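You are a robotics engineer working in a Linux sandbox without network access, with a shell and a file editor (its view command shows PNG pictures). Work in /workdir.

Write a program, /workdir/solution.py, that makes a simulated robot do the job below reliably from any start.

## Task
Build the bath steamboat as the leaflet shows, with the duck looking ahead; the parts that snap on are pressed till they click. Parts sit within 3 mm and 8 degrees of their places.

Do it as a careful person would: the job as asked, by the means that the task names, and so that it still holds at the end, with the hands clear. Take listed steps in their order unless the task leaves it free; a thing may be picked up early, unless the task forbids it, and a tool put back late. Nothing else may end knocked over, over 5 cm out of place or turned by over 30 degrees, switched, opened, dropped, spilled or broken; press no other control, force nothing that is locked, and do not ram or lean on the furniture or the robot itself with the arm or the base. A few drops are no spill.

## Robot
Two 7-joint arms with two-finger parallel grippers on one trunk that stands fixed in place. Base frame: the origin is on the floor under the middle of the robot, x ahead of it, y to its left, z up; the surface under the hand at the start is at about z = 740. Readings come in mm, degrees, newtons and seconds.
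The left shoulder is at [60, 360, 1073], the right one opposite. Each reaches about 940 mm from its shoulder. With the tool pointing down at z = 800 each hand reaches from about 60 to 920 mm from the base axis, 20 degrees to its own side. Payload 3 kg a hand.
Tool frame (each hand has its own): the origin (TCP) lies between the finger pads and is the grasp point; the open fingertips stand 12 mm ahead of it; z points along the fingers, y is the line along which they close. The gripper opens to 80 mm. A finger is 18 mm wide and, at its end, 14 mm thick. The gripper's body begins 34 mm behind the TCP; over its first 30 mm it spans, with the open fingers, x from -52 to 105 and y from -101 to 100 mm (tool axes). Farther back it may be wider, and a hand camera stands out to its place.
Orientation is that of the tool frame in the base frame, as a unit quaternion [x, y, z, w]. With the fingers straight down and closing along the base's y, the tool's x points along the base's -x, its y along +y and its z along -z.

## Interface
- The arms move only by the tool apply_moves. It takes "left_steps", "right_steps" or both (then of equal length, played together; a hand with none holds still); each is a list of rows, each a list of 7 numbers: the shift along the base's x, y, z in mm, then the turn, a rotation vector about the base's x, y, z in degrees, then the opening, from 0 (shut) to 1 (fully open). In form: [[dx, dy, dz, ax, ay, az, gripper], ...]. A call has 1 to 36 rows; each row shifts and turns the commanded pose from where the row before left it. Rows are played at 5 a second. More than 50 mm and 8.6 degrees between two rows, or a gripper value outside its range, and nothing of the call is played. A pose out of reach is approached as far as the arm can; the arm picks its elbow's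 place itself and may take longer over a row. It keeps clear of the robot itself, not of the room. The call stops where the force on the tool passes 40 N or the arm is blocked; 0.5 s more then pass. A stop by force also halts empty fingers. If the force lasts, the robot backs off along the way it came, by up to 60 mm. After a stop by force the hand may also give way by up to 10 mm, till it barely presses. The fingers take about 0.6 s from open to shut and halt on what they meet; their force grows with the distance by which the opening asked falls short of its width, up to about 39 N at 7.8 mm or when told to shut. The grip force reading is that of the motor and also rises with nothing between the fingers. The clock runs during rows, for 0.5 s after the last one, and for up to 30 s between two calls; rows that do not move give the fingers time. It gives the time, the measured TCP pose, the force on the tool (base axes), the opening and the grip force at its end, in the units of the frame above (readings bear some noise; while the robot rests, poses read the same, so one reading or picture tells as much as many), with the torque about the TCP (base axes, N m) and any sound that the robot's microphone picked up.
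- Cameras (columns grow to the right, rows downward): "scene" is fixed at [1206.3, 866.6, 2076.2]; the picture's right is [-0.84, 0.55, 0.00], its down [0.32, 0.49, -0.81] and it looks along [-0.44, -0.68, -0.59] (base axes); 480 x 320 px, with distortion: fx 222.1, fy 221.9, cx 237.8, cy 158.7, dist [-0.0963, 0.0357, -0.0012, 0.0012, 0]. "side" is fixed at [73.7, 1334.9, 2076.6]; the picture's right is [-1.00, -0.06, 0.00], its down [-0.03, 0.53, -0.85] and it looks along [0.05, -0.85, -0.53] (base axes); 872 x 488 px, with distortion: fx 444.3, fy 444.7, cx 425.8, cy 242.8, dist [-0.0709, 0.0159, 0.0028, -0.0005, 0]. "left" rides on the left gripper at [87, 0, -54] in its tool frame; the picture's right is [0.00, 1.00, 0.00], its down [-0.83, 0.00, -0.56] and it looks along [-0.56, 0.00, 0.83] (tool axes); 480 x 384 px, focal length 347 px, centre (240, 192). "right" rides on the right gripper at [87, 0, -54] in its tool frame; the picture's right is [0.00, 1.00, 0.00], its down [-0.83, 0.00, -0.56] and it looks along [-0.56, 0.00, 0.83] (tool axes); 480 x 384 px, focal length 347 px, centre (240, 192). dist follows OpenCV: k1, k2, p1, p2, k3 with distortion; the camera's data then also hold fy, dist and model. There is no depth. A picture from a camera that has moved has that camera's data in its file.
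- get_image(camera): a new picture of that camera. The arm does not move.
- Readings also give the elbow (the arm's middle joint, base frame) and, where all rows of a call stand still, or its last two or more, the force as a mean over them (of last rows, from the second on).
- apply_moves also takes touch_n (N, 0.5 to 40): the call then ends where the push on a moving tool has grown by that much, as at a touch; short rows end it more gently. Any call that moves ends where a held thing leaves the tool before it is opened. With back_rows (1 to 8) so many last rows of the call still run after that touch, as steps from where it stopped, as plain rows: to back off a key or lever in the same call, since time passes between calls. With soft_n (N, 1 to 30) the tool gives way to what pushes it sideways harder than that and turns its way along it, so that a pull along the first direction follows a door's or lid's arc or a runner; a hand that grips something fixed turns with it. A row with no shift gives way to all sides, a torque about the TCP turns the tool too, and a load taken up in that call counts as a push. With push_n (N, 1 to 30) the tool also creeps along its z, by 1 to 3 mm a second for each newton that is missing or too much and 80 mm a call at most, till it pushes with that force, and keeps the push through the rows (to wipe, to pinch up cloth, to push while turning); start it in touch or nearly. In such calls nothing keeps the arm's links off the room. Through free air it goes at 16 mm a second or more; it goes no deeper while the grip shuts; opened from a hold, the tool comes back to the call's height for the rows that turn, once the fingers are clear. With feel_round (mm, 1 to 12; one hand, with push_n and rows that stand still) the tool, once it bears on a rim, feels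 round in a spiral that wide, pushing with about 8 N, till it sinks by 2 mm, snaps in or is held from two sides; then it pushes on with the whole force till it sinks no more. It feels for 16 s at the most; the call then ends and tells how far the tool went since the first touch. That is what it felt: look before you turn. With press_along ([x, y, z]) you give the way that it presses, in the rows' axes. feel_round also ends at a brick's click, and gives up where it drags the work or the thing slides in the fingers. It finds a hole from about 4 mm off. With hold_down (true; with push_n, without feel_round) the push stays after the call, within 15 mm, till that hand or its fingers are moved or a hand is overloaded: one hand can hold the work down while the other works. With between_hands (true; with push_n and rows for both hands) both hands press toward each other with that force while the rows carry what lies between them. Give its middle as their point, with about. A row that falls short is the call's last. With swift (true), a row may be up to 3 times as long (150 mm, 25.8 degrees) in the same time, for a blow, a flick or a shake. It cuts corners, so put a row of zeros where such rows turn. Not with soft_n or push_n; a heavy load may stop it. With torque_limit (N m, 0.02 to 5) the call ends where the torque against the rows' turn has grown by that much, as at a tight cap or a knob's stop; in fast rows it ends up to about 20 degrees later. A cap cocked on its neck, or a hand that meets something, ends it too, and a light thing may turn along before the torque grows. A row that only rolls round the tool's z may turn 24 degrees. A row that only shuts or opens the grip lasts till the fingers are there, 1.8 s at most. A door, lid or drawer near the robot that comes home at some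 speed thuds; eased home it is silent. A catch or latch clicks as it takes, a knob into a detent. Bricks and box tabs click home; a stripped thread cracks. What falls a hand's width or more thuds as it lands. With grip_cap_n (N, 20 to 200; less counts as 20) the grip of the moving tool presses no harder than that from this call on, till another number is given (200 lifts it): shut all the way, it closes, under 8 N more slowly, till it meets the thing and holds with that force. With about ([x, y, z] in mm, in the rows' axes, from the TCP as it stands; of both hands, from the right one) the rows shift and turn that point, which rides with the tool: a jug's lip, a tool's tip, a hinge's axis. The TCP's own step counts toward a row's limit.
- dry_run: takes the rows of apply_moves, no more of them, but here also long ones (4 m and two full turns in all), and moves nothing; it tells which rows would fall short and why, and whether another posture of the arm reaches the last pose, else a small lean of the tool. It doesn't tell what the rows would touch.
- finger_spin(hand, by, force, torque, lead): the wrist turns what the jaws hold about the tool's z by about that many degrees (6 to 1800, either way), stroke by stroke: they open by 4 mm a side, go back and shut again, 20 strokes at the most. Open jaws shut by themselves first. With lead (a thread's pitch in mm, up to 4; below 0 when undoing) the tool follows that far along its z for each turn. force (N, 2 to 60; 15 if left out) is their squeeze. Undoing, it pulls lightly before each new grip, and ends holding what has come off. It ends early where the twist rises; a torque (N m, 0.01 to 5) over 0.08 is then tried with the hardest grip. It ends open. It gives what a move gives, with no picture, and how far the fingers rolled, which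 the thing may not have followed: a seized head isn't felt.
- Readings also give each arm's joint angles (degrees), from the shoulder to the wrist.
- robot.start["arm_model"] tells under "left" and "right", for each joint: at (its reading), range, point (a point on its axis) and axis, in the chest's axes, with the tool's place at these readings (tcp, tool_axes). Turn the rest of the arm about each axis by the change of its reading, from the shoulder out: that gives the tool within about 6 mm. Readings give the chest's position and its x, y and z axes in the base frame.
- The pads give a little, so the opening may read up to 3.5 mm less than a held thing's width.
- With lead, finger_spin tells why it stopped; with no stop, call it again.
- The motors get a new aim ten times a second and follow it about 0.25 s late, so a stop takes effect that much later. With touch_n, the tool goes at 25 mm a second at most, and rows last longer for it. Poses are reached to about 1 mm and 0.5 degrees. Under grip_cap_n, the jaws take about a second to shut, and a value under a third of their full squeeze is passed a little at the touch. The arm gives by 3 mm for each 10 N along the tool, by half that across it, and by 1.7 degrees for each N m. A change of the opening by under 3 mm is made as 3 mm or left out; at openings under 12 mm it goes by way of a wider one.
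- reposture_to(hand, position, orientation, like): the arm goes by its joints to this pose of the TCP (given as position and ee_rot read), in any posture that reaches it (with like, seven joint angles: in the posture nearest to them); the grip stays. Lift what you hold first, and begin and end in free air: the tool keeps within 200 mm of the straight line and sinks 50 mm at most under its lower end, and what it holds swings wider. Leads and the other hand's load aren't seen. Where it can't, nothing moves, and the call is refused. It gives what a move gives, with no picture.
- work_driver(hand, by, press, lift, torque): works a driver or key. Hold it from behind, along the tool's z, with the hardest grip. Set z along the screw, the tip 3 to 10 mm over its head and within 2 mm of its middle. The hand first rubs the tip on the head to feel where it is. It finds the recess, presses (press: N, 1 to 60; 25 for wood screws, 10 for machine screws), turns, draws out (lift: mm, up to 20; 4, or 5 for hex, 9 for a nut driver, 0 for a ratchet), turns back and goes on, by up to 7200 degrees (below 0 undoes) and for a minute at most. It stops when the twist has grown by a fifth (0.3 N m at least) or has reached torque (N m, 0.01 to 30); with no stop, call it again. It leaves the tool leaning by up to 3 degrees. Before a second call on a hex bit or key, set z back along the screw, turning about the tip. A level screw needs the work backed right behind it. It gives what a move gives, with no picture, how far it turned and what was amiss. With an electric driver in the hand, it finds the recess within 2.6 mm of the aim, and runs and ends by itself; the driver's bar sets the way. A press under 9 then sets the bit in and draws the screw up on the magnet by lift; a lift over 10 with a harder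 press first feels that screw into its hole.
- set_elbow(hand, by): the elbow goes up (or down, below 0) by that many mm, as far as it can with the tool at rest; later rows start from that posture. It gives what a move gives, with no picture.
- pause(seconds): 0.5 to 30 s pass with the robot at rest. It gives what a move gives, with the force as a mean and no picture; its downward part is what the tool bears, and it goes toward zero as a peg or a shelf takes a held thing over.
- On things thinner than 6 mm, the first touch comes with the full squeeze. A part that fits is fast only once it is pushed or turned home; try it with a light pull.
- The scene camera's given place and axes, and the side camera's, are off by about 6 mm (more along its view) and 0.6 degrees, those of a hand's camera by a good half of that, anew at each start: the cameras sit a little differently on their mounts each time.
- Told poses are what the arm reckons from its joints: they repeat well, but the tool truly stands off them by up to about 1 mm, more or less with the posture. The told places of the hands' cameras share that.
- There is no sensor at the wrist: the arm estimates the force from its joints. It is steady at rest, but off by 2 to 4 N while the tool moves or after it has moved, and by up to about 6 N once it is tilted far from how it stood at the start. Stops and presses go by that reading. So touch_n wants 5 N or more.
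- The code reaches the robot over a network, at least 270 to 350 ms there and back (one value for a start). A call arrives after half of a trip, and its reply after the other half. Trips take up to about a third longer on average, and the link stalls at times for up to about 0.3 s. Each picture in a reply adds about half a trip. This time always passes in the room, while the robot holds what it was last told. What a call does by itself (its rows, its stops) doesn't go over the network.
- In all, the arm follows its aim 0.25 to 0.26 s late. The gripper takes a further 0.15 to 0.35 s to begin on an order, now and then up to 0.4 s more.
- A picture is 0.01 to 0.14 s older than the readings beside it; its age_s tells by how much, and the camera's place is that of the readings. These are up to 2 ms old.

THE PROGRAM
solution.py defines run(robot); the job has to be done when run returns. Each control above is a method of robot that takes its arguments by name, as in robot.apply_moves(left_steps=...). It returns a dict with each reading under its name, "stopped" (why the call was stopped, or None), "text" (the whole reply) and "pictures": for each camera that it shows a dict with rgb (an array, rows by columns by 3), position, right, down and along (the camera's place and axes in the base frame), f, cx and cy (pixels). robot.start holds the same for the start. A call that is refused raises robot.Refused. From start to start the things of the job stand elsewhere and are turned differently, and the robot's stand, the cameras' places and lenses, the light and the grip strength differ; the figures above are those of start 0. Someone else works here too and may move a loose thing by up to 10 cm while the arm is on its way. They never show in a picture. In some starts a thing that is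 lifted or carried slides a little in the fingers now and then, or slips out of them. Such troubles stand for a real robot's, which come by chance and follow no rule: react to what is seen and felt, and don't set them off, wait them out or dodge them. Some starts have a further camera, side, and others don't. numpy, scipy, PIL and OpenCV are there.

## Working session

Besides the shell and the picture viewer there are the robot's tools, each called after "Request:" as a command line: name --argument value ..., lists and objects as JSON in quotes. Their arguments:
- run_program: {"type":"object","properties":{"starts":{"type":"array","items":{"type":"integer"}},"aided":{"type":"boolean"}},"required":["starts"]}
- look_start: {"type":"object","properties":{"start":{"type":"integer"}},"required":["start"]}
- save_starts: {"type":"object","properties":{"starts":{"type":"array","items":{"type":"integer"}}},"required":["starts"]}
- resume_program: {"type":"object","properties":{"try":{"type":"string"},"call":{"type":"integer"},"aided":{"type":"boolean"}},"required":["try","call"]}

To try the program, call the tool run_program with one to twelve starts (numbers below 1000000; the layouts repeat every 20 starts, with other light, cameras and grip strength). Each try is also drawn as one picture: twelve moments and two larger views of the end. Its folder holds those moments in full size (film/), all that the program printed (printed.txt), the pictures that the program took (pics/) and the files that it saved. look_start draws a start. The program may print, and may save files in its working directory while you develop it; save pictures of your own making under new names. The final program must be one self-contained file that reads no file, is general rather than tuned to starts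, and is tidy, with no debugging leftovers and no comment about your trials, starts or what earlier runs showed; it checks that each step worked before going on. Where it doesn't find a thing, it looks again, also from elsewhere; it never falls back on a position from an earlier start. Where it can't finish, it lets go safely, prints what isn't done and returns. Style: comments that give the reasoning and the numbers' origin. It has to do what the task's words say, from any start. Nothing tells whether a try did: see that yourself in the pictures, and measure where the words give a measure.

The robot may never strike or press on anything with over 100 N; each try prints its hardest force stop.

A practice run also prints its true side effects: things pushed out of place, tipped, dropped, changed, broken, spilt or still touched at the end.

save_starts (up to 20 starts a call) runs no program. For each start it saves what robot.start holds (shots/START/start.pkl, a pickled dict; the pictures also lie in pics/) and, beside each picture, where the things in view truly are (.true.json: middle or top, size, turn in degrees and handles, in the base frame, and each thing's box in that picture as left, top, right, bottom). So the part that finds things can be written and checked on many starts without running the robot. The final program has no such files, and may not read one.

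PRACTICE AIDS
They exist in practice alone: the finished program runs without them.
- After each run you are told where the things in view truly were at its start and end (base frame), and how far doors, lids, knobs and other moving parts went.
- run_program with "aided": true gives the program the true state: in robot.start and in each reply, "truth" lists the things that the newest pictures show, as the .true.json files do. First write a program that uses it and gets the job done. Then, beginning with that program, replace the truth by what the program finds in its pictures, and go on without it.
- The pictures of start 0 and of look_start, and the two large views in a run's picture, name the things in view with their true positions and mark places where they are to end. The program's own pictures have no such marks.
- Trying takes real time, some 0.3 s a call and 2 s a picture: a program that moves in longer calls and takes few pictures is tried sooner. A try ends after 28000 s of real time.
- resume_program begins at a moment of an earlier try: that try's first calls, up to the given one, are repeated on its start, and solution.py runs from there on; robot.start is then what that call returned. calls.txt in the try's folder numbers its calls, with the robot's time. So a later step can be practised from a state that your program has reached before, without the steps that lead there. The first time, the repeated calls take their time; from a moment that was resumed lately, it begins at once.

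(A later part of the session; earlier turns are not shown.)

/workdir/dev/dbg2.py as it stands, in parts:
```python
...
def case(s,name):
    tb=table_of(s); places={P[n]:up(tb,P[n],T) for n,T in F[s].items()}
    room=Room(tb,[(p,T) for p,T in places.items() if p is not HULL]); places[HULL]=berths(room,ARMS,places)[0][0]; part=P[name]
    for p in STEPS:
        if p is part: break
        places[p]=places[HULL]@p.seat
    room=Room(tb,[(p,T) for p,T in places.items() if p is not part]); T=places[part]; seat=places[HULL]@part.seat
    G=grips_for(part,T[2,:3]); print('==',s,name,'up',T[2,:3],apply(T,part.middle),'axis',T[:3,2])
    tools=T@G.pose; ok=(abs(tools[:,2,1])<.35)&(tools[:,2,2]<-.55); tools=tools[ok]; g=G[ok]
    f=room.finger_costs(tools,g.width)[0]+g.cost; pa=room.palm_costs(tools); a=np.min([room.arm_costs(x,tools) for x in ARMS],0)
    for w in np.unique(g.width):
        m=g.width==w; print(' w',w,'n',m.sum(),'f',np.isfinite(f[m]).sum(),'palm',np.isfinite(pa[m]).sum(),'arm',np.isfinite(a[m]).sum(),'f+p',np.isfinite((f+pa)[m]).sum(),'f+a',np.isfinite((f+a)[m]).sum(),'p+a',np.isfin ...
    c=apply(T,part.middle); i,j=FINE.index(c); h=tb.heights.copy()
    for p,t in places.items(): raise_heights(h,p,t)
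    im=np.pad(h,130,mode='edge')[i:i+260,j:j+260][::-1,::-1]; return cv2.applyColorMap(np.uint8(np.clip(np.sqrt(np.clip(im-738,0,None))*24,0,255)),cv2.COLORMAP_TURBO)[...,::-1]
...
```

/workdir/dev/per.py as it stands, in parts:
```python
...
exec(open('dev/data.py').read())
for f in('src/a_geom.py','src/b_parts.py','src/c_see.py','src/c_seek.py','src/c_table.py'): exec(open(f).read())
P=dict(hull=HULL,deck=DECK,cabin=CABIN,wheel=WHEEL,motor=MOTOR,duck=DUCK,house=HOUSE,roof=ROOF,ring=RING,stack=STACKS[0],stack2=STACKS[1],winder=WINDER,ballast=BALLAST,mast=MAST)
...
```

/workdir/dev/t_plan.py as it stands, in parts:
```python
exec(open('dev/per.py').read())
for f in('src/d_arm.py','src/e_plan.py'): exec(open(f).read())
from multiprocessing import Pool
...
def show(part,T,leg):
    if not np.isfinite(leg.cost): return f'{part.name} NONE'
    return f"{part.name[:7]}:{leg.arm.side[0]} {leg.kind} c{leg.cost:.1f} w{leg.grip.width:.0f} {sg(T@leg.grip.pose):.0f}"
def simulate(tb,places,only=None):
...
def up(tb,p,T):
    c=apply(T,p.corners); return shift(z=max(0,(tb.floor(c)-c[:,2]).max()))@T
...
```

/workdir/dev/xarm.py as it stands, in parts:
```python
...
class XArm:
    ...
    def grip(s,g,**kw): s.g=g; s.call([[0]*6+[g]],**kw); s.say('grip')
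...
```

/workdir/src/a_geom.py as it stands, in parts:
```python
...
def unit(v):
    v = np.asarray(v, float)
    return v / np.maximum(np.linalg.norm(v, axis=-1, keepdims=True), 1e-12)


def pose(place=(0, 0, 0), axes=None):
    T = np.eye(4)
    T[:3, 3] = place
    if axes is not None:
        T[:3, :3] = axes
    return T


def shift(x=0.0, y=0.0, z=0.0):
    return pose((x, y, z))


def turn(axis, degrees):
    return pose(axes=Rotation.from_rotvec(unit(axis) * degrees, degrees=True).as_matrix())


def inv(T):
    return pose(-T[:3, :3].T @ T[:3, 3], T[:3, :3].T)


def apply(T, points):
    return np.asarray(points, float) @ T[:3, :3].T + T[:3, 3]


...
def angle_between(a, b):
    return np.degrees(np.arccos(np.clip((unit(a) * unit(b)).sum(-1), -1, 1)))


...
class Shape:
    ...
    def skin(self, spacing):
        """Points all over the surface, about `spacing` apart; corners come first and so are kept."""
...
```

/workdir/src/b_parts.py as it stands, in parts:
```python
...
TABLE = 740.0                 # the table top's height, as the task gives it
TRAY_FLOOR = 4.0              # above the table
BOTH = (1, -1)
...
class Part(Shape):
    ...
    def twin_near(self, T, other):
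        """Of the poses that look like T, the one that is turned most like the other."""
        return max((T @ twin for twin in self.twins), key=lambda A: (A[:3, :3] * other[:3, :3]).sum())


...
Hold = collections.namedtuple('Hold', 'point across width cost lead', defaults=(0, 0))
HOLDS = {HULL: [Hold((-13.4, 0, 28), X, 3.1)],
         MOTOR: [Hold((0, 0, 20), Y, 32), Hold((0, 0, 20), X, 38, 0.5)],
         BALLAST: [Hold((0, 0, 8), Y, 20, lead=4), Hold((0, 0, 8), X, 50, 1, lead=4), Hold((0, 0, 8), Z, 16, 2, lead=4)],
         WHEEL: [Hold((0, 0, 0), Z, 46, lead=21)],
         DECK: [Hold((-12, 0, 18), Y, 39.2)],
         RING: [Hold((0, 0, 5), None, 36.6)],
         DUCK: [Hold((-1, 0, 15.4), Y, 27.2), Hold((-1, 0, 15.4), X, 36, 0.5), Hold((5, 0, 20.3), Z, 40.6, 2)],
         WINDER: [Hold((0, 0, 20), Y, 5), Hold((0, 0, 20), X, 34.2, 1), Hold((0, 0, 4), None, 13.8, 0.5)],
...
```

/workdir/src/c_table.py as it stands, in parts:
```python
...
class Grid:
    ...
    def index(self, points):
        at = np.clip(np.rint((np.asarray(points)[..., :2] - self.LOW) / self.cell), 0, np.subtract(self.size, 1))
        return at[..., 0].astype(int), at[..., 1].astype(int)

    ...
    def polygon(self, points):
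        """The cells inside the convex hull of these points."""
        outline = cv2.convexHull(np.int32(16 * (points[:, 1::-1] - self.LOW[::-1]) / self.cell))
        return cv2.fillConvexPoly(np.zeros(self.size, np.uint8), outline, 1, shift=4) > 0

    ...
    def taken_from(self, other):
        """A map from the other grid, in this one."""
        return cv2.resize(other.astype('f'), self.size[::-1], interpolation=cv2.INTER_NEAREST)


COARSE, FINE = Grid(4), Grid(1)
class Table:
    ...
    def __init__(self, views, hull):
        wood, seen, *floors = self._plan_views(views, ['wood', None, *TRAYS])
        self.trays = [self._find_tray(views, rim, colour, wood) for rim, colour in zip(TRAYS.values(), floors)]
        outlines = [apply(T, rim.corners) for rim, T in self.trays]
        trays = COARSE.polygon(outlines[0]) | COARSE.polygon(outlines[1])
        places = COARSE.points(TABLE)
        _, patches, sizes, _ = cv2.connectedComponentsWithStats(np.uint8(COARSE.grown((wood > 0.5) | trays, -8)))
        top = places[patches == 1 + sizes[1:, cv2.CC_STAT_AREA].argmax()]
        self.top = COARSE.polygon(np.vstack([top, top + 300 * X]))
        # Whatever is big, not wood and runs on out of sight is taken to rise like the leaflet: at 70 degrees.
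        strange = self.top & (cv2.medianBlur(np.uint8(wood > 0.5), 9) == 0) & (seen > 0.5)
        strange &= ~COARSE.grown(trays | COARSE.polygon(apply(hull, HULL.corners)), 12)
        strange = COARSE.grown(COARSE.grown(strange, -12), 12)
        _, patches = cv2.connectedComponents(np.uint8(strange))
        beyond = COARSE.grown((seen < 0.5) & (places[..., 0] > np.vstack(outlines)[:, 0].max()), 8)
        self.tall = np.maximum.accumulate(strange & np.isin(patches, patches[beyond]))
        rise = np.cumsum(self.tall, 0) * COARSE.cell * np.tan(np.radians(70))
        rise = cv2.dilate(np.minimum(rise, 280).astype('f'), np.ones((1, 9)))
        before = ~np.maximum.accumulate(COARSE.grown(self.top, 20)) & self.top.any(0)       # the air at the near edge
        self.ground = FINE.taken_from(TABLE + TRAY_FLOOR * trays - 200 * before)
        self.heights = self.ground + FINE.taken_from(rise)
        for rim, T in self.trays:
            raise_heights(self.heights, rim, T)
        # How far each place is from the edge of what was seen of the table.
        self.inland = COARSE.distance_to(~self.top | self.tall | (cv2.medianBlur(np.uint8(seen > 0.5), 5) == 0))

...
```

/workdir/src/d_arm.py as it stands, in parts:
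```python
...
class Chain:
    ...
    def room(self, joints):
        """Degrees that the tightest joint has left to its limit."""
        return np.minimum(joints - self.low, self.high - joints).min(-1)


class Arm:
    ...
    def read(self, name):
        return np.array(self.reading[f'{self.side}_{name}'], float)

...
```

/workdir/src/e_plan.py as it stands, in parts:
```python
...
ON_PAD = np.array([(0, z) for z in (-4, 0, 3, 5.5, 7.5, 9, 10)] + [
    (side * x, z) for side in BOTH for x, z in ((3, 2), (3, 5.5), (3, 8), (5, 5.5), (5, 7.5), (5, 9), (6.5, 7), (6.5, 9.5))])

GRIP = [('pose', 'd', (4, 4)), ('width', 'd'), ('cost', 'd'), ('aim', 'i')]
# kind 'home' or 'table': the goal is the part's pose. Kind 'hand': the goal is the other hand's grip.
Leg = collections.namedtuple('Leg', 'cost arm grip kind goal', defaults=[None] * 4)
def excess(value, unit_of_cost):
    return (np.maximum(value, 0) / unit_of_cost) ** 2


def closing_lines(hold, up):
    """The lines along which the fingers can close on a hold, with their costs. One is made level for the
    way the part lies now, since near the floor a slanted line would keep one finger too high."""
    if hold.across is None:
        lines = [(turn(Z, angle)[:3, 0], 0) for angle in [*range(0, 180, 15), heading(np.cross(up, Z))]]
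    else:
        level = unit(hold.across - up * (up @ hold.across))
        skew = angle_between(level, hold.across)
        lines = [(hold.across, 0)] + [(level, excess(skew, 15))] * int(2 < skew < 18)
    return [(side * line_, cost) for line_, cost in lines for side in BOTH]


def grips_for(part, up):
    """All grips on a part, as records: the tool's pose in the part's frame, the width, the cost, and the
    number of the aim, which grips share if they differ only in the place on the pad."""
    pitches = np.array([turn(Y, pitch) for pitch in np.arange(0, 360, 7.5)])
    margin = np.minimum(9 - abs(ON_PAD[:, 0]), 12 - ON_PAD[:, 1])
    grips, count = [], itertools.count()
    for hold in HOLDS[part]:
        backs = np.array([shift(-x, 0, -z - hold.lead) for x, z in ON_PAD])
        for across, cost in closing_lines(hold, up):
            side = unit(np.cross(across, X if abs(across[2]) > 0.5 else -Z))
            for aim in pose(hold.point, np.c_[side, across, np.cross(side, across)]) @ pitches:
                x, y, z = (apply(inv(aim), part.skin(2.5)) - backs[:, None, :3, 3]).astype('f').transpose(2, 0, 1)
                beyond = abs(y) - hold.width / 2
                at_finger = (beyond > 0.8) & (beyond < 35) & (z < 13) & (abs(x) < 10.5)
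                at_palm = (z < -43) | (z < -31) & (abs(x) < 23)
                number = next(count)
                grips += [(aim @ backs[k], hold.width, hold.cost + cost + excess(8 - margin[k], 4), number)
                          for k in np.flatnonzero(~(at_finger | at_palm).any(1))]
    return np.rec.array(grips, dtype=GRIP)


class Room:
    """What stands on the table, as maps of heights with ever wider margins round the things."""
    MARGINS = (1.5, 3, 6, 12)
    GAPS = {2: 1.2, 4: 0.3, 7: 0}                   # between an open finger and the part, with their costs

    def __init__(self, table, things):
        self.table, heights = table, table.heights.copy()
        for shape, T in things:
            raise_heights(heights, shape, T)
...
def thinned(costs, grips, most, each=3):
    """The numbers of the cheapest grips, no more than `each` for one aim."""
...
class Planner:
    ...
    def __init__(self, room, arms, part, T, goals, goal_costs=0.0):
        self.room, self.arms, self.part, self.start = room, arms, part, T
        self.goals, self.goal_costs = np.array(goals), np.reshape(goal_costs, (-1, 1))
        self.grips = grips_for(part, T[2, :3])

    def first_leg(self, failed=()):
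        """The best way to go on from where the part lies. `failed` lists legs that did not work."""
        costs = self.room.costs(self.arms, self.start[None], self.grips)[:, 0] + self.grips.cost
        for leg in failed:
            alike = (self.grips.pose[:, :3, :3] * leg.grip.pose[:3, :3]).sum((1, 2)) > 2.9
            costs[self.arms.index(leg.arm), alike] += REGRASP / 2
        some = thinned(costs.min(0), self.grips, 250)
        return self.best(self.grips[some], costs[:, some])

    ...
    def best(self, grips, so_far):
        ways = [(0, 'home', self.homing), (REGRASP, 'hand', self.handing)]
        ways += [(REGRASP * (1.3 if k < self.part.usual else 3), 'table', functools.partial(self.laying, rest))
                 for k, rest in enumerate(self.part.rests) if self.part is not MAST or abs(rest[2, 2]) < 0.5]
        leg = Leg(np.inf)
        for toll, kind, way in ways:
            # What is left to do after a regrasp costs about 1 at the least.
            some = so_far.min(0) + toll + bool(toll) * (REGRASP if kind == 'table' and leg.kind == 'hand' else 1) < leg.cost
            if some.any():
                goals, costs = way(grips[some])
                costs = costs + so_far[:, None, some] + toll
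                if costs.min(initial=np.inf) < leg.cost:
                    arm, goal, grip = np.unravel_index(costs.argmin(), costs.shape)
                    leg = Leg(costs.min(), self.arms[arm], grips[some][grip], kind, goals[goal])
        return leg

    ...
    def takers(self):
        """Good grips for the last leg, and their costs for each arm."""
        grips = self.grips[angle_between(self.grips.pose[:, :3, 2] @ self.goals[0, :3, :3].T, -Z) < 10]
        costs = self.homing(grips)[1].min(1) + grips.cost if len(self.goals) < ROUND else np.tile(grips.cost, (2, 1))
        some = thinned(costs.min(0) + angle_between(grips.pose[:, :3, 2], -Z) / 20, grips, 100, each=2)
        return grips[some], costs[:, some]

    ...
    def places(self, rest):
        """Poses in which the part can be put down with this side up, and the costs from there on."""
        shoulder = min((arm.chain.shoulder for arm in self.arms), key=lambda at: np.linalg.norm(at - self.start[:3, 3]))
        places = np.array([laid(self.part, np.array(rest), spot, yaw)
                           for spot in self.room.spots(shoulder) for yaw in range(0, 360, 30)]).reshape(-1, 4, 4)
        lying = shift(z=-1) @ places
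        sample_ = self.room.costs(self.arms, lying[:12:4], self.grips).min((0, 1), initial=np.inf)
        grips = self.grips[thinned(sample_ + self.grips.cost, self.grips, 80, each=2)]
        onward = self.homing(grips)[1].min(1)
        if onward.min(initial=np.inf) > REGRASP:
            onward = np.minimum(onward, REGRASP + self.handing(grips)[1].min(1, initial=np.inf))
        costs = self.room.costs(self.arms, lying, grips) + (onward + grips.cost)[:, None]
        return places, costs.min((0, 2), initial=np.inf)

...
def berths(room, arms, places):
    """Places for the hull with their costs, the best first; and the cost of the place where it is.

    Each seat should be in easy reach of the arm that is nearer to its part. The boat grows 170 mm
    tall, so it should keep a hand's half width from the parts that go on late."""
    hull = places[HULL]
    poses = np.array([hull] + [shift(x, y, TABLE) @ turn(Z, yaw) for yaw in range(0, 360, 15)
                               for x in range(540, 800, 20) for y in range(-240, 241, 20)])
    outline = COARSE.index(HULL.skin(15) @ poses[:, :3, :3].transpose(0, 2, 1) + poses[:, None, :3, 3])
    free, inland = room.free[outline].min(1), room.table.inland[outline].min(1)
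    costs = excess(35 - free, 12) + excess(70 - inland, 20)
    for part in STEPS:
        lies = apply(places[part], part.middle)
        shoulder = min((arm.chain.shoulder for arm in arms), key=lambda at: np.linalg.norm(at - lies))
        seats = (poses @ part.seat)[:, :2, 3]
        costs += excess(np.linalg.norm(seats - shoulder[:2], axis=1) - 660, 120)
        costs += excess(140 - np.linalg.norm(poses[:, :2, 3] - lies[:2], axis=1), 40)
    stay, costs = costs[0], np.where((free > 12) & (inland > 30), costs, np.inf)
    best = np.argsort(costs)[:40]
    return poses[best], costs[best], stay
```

View /workdir/tmp/v.png

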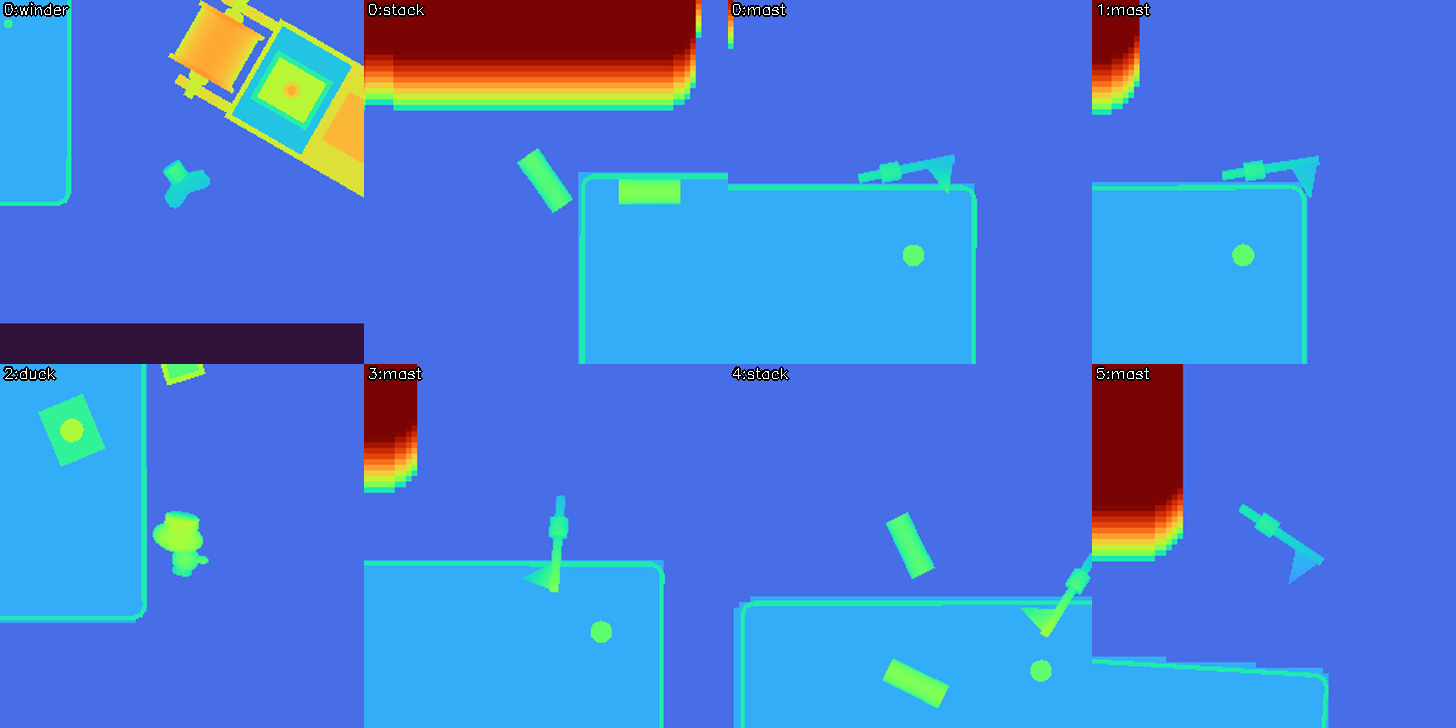

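```bash
cd /workdir && python3 - <<'E'
p='src/e_plan.py'; s=open(p).read()
a=s.index("def closing_lines"); b=s.index("class Room")
s=s[:a]+'''def closing_lines(hold, up):
    """The lines along which the fingers can close on a hold, as (line, twist).

    One line is made level for the way the part lies now, since near the floor a slant would keep one finger
    too high. Where there is no room for it, the hand may come twisted and turn the part as it closes."""
    if hold.across is None:
        lines = [turn(Z, angle)[:3, 0] for angle in range(0, 180, 15)]
        level = unit(np.cross(up, Z)) if abs(up[2]) < 0.9 else None
    else:
        lines = [hold.across]
        level = unit(hold.across - up * (up @ hold.across)) if abs(up @ hold.across) < 0.4 else None
    twists = [] if level is None else [0, -6, 6, -13, 13] + [-25, 25, -40, 40] * (hold.width < 20)
    return [(side * across, twist) for side in BOTH for across, twist in
            [*zip(lines, itertools.repeat(0)), *zip(itertools.repeat(level), twists)]]


def grips_for(part, up):
    """All grips on a part that lies with this side up (in its own frame)."""
    pitches = np.array([turn(Y, pitch) for pitch in np.arange(0, 360, 7.5)])
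    margin = np.minimum(9 - abs(ON_PAD[:, 0]), 12 - ON_PAD[:, 1])
    grips, count = [], itertools.count()
    for hold in HOLDS[part]:
        backs = np.array([shift(-x, 0, -z - hold.lead) for x, z in ON_PAD])
        for across, twist in closing_lines(hold, up):
            side = unit(np.cross(across, X if abs(across[2]) > 0.5 else -Z))
            twisted = shift(*hold.point) @ turn(up, twist) @ inv(shift(*hold.point))
            skew = np.radians(abs(twist) + (0 if hold.across is None else angle_between(abs(across), hold.across)))
            widest = hold.width / np.cos(skew) + 21 * np.tan(skew) + 1.6
            for aim in pose(hold.point, np.c_[side, across, np.cross(side, across)]) @ pitches:
                if twist and aim[:3, 2] @ up > -0.6:
                    continue
                x, y, z = (apply(inv(twisted @ aim), part.skin(2.5)) - backs[:, None, :3, 3]).transpose(2, 0, 1)
                spans = 2 * (abs(y) * ((abs(y) < widest / 2 + 35) & (z < 13) & (abs(x) < 10.5))).max(1)
                at_palm = ((z < -43) | (z < -31) & (abs(x) < 23)).any(1)
                cost, number = hold.cost + bool(twist) + excess(np.degrees(skew), 22) + excess(8 - margin, 4), next(count)
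                grips += [(aim @ backs[k], hold.width, twisted @ aim @ backs[k], max(spans[k] - 0.8, hold.width), cost[k], number)
                          for k in np.flatnonzero((spans < widest) & ~at_palm)]
    return np.rec.array(grips, dtype=GRIP)


'''+s[b:]
s=s.replace("GRIP = [('pose', 'd', (4, 4)), ('width', 'd'), ('cost', 'd'), ('aim', 'i')]\n","""# A grip: the tool's pose in the part's frame and the width between the pads, the same two before the
# fingers close, a cost, and the number of the aim, which grips share if they differ only in the place on the pad.
GRIP = [('pose', 'd', (4, 4)), ('width', 'd'), ('start', 'd', (4, 4)), ('span', 'd'), ('cost', 'd'), ('aim', 'i')]
""")
s=s.replace("""        costs = self.room.costs(self.arms, self.start[None], self.grips)[:, 0] + self.grips.cost
""","""        coming = self.grips.copy()
        coming.pose, coming.width = coming.start, coming.span
        costs = self.room.costs(self.arms, self.start[None], coming)[:, 0] + self.grips.cost
""")
s=s.replace("alike = (self.grips.pose[:, :3, :3] * leg.grip.pose[:3, :3])","alike = (self.grips.start[:, :3, :3] * leg.grip.start[:3, :3])")
s=s.replace("        self.grips = grips_for(part, T[2, :3])\n","""        self.grips = grips_for(part, T[2, :3])
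        self.plain = self.grips[(self.grips.pose == self.grips.start).all((1, 2))]
        # A part is put down as it lies now, or on another of its sides.
        self.rests = [pose(axes=T[:3, :3]) if T[2, :3] @ part.twin_near(rest, T)[2, :3] > 0.8 else rest for rest in part.rests]
""")
s=s.replace("for k, rest in enumerate(self.part.rests) if","for k, rest in enumerate(self.rests) if")
s=s.replace("grips = self.grips[angle_between(self.grips.pose[:, :3, 2] @","grips = self.plain[angle_between(self.plain.pose[:, :3, 2] @")
s=s.replace("""lying[:12:4], self.grips).min((0, 1), initial=np.inf)
        grips = self.grips[thinned(sample_ + self.grips.cost, self.grips, 80, each=2)]""","""lying[:12:4], self.plain).min((0, 1), initial=np.inf)
        grips = self.plain[thinned(sample_ + self.plain.cost, self.plain, 80)]""")
s=s.replace("""        costs += excess(140 - np.linalg.norm(poses[:, :2, 3] - lies[:2], axis=1), 40)""","""        along, beside = np.einsum('pi,pij->jp', lies[:2] - poses[:, :2, 3], poses[:, :2, :2])
        costs += excess(110 - np.hypot(np.maximum(abs(along) - 110, 0), np.maximum(abs(beside) - 40, 0)), 40)""")
open(p,'w').write(s)
p='src/c_table.py'; s=open(p).read()
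s=s.replace("""        self.ground = FINE.taken_from(TABLE + TRAY_FLOOR * trays - 200 * before)
""","""        self.ground = FINE.taken_from(TABLE - 200 * before)
        self.ground[FINE.polygon(outlines[0]) | FINE.polygon(outlines[1])] = TABLE + TRAY_FLOOR
""")
open(p,'w').write(s)
p='src/b_parts.py'; s=open(p).read()
s=s.replace("Hold((5, 0, 20.3), Z, 40.6, 2)]","Hold((5, 0, 20.3), Z, 40.6, 1.5)]")
open(p,'w').write(s)
E
sed -i 's/sg(T@leg.grip.pose):.0f}"/sg(T@leg.grip.start):.0f}"+(f" tw{gap(leg.grip.start,leg.grip.pose)[1]:.0f}" if gap(leg.grip.start,leg.grip.pose)[1]>1 else "")/' dev/t_plan.py
sed -i 's/tools=T@G.pose/tools=T@G.start/; s/finger_costs(tools,g.width)/finger_costs(tools,g.span)/' dev/dbg2.py
rm tmp/table*.pkl; export OMP_NUM_THREADS=1 OPENBLAS_NUM_THREADS=1; time python3 dev/t_plan.py "range(6)"
```

```text
0 (85s) stay 17.7 c1.9 [660. -20.] -135 | ballast:l table c7.3 w50 -0 | duck:r hand c6.0 w36 43 m1.5@114 w27 home0.1 | winder:l hand c5.0 w14 -2 m1.3@71 w5 home0.0 | stack:r table c9.9 w18 -23 tw13 | stack:r hand c3.4 w17 -0 m1.0@66 w18 home0.0 | stack:r table c9.5 w44 -15 | stack:r hand c3.4 w17 0 m1.0@66 w18 home0.1 | mast:r table c14.1 w70 -13 tw13 | mast:r hand c4.0 w13 -2 m1.1@56 w6 home0.0
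1 (87s) stay 7.6 c1.2 [660.  20.] -135 | ballast:l table c7.3 w50 -2 | duck:r hand c5.8 w36 36 m1.5@112 w27 home0.1 | winder:r hand c7.6 w14 16 m1.1@70 w5 home0.0 | cabin:l table c7.1 w70 -22 | stack:r table c9.4 w44 -8 | stack:r hand c3.4 w17 0 m1.0@66 w18 home0.0 | stack:r table c9.5 w44 -15 | stack:r hand c3.4 w17 0 m1.0@66 w18 home0.1 | mast:r table c13.2 w70 -10 tw13 | mast:r hand c4.1 w13 -10 m1.6@106 w6 home0.0
2 (57s) stay 13.2 c0.3 [620.   0.] -90 | motor:l table c6.1 w38 0 | duck:r table c11.8 w41 2 | duck:r hand c5.6 w36 35 m1.9@112 w27 home0.1 | winder:l hand c9.2 w14 27 m1.0@68 w34 home0.4 | stack:r table c7.3 w18 -30 | stack:r hand c6.1 w17 -15 m1.2@66 w18 home0.1 | mast:r hand c9.6 w13 -2 tw40 m1.1@56 w6 home0.0
3 (80s) stay 14.3 c0.6 [620.  20.] -90 | ballast:l table c9.9 w20 -47 | duck:r table c11.6 w36 -11 | duck:r hand c6.2 w36 45 m1.6@115 w27 home0.1 | winder:l table c11.0 w34 2 | winder:l hand c5.0 w14 -1 m1.2@71 w5 home0.0 | stack:r table c8.9 w44 -8 | stack:r hand c3.4 w17 0 m1.0@66 w18 home0.0 | stack:r hand c6.9 w17 15 m1.1@60 w18 home0.1 | mast:r table c10.2 w13 17 | mast:r hand c4.8 w13 -21 m1.3@55 w6 home0.0
4 (53s) stay 20.1 c3.1 [660. -80.] -90 | ballast:l home c6.7 w20 1 | duck:r hand c12.6 w36 -5 tw13 m1.5@109 w27 home1.1 | cabin:l home c4.7 w46 16 | stack:r table c14.4 w18 45 tw13 | stack:r hand c6.3 w17 -0 m1.6@60 w18 home0.1 | mast:r table c14.2 w13 36 | mast:r hand c5.0 w13 -24 m1.5@102 w6 home0.2
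5 (75s) stay 7.0 c1.4 [620. -80.] -90 | ballast:l table c7.3 w50 -1 | duck:r hand c6.8 w36 37 m1.5@110 w27 home0.3 | cabin:l table c8.0 w70 -30 | stack:r table c9.9 w44 -22 | stack:r hand c3.4 w17 -0 m1.0@66 w18 home0.0 | stack:r table c9.4 w44 -15 | stack:r hand c3.4 w17 0 m1.0@66 w18 home0.1 | mast NONE
real	4m6.593s
user	6m57.310s
sys	0m1.622s
```

```bash
cd /workdir && ls -la . src dev tmp | head -120 && wc -l src/*.py
```

```text
.:
total 96
drwxr-xr-x  9 agent agent  4096 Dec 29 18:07 .
drwxr-xr-x 22 root  root   4096 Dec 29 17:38 ..
drwxr-xr-x  2 agent agent  4096 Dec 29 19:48 dev
drwxr-xr-x  2 agent agent  4096 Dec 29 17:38 pics
drwxr-xr-x 29 agent agent  4096 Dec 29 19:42 runs
drwxr-xr-x 22 agent agent  4096 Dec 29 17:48 shots
-rw-r--r--  1 agent agent 55324 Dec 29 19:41 solution.py
drwxr-xr-x  2 agent agent  4096 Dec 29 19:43 src
drwxr-xr-x  3 agent agent  4096 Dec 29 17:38 start0
drwxr-xr-x  2 agent agent  4096 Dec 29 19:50 tmp

dev:
total 120
drwxr-xr-x 2 agent agent 4096 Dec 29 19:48 .
drwxr-xr-x 9 agent agent 4096 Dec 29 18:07 ..
-rw-r--r-- 1 agent agent 2418 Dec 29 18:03 ba.py
-rw-r--r-- 1 agent agent 2217 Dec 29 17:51 base.py
-rw-r--r-- 1 agent agent  526 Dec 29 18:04 crop.py
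-rw-r--r-- 1 agent agent  955 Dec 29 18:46 data.py
-rw-r--r-- 1 agent agent 1514 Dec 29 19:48 dbg2.py
-rw-r--r-- 1 agent agent 1284 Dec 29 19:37 dbg_plan.py
-rw-r--r-- 1 agent agent 4139 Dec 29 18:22 dimfit.py
-rw-r--r-- 1 agent agent  530 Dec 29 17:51 e1.py
-rw-r--r-- 1 agent agent  926 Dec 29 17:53 e2.py
-rw-r--r-- 1 agent agent 1462 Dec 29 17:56 e3.py
-rw-r--r-- 1 agent agent 2247 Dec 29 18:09 e4.py
-rw-r--r-- 1 agent agent 2551 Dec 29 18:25 e5.py
-rw-r--r-- 1 agent agent 2113 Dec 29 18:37 e6.py
-rw-r--r-- 1 agent agent 1530 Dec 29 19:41 e7.py
-rw-r--r-- 1 agent agent 2593 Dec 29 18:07 fit1.py
-rw-r--r-- 1 agent agent 2152 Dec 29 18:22 fit2.py
-rw-r--r-- 1 agent agent 1165 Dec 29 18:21 o2.py
-rw-r--r-- 1 agent agent 2667 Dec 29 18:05 ortho.py
-rw-r--r-- 1 agent agent  228 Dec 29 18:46 p1.py
-rw-r--r-- 1 agent agent 1645 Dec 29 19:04 per.py
-rw-r--r-- 1 agent agent 5417 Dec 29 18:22 pmodels.py
-rw-r--r-- 1 agent agent 1412 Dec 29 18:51 stats.py
-rw-r--r-- 1 agent agent 2554 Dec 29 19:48 t_plan.py
-rw-r--r-- 1 agent agent 1892 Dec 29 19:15 t_survey.py
-rw-r--r-- 1 agent agent 1016 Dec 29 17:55 view.py
-rw-r--r-- 1 agent agent 2834 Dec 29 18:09 xarm.py

src:
total 96
drwxr-xr-x 2 agent agent  4096 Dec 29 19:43 .
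drwxr-xr-x 9 agent agent  4096 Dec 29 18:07 ..
-rw-r--r-- 1 agent agent  8255 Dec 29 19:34 a_geom.py
-rw-r--r-- 1 agent agent 10932 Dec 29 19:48 b_parts.py
-rw-r--r-- 1 agent agent 12532 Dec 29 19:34 c_see.py
-rw-r--r-- 1 agent agent  7026 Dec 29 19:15 c_seek.py
-rw-r--r-- 1 agent agent  6906 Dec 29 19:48 c_table.py
-rw-r--r-- 1 agent agent  8285 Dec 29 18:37 d_arm.py
-rw-r--r-- 1 agent agent 19355 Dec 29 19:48 e_plan.py

tmp:
total 80852
drwxr-xr-x 2 agent agent     4096 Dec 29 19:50 .
drwxr-xr-x 9 agent agent     4096 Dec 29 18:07 ..
-rw-r--r-- 1 agent agent  1418408 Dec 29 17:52 a.png
-rw-r--r-- 1 agent agent  3142103 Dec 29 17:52 b.png
-rw-r--r-- 1 agent agent   489448 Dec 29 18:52 col.pkl
-rw-r--r-- 1 agent agent     9177 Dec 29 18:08 fit1.pkl
-rw-r--r-- 1 agent agent     9616 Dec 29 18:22 fit2.pkl
-rw-r--r-- 1 agent agent    48551 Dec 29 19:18 found.pkl
-rw-r--r-- 1 agent agent  2387139 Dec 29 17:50 mL0.png
-rw-r--r-- 1 agent agent  2589460 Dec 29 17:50 mL1.png
-rw-r--r-- 1 agent agent  2521988 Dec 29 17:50 mR0.png
-rw-r--r-- 1 agent agent  2315106 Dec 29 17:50 mR1.png
-rw-r--r-- 1 agent agent     6773 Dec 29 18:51 mounts.pkl
-rw-r--r-- 1 agent agent      809 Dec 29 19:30 t.py
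-rw-r--r-- 1 agent agent      937 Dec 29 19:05 t2.py
-rw-r--r-- 1 agent agent 11263492 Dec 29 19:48 table0.pkl
-rw-r--r-- 1 agent agent 11263492 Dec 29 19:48 table1.pkl
-rw-r--r-- 1 agent agent 11263492 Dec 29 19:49 table2.pkl
-rw-r--r-- 1 agent agent 11263492 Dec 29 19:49 table3.pkl
-rw-r--r-- 1 agent agent 11263492 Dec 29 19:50 table4.pkl
-rw-r--r-- 1 agent agent 11263492 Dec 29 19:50 table5.pkl
-rw-r--r-- 1 agent agent    62872 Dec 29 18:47 truth.pkl
-rw-r--r-- 1 agent agent   159984 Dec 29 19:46 v.png
  202 src/a_geom.py
  200 src/b_parts.py
  216 src/c_see.py
  118 src/c_seek.py
  124 src/c_table.py
  167 src/d_arm.py
  326 src/e_plan.py
 1353 total
```

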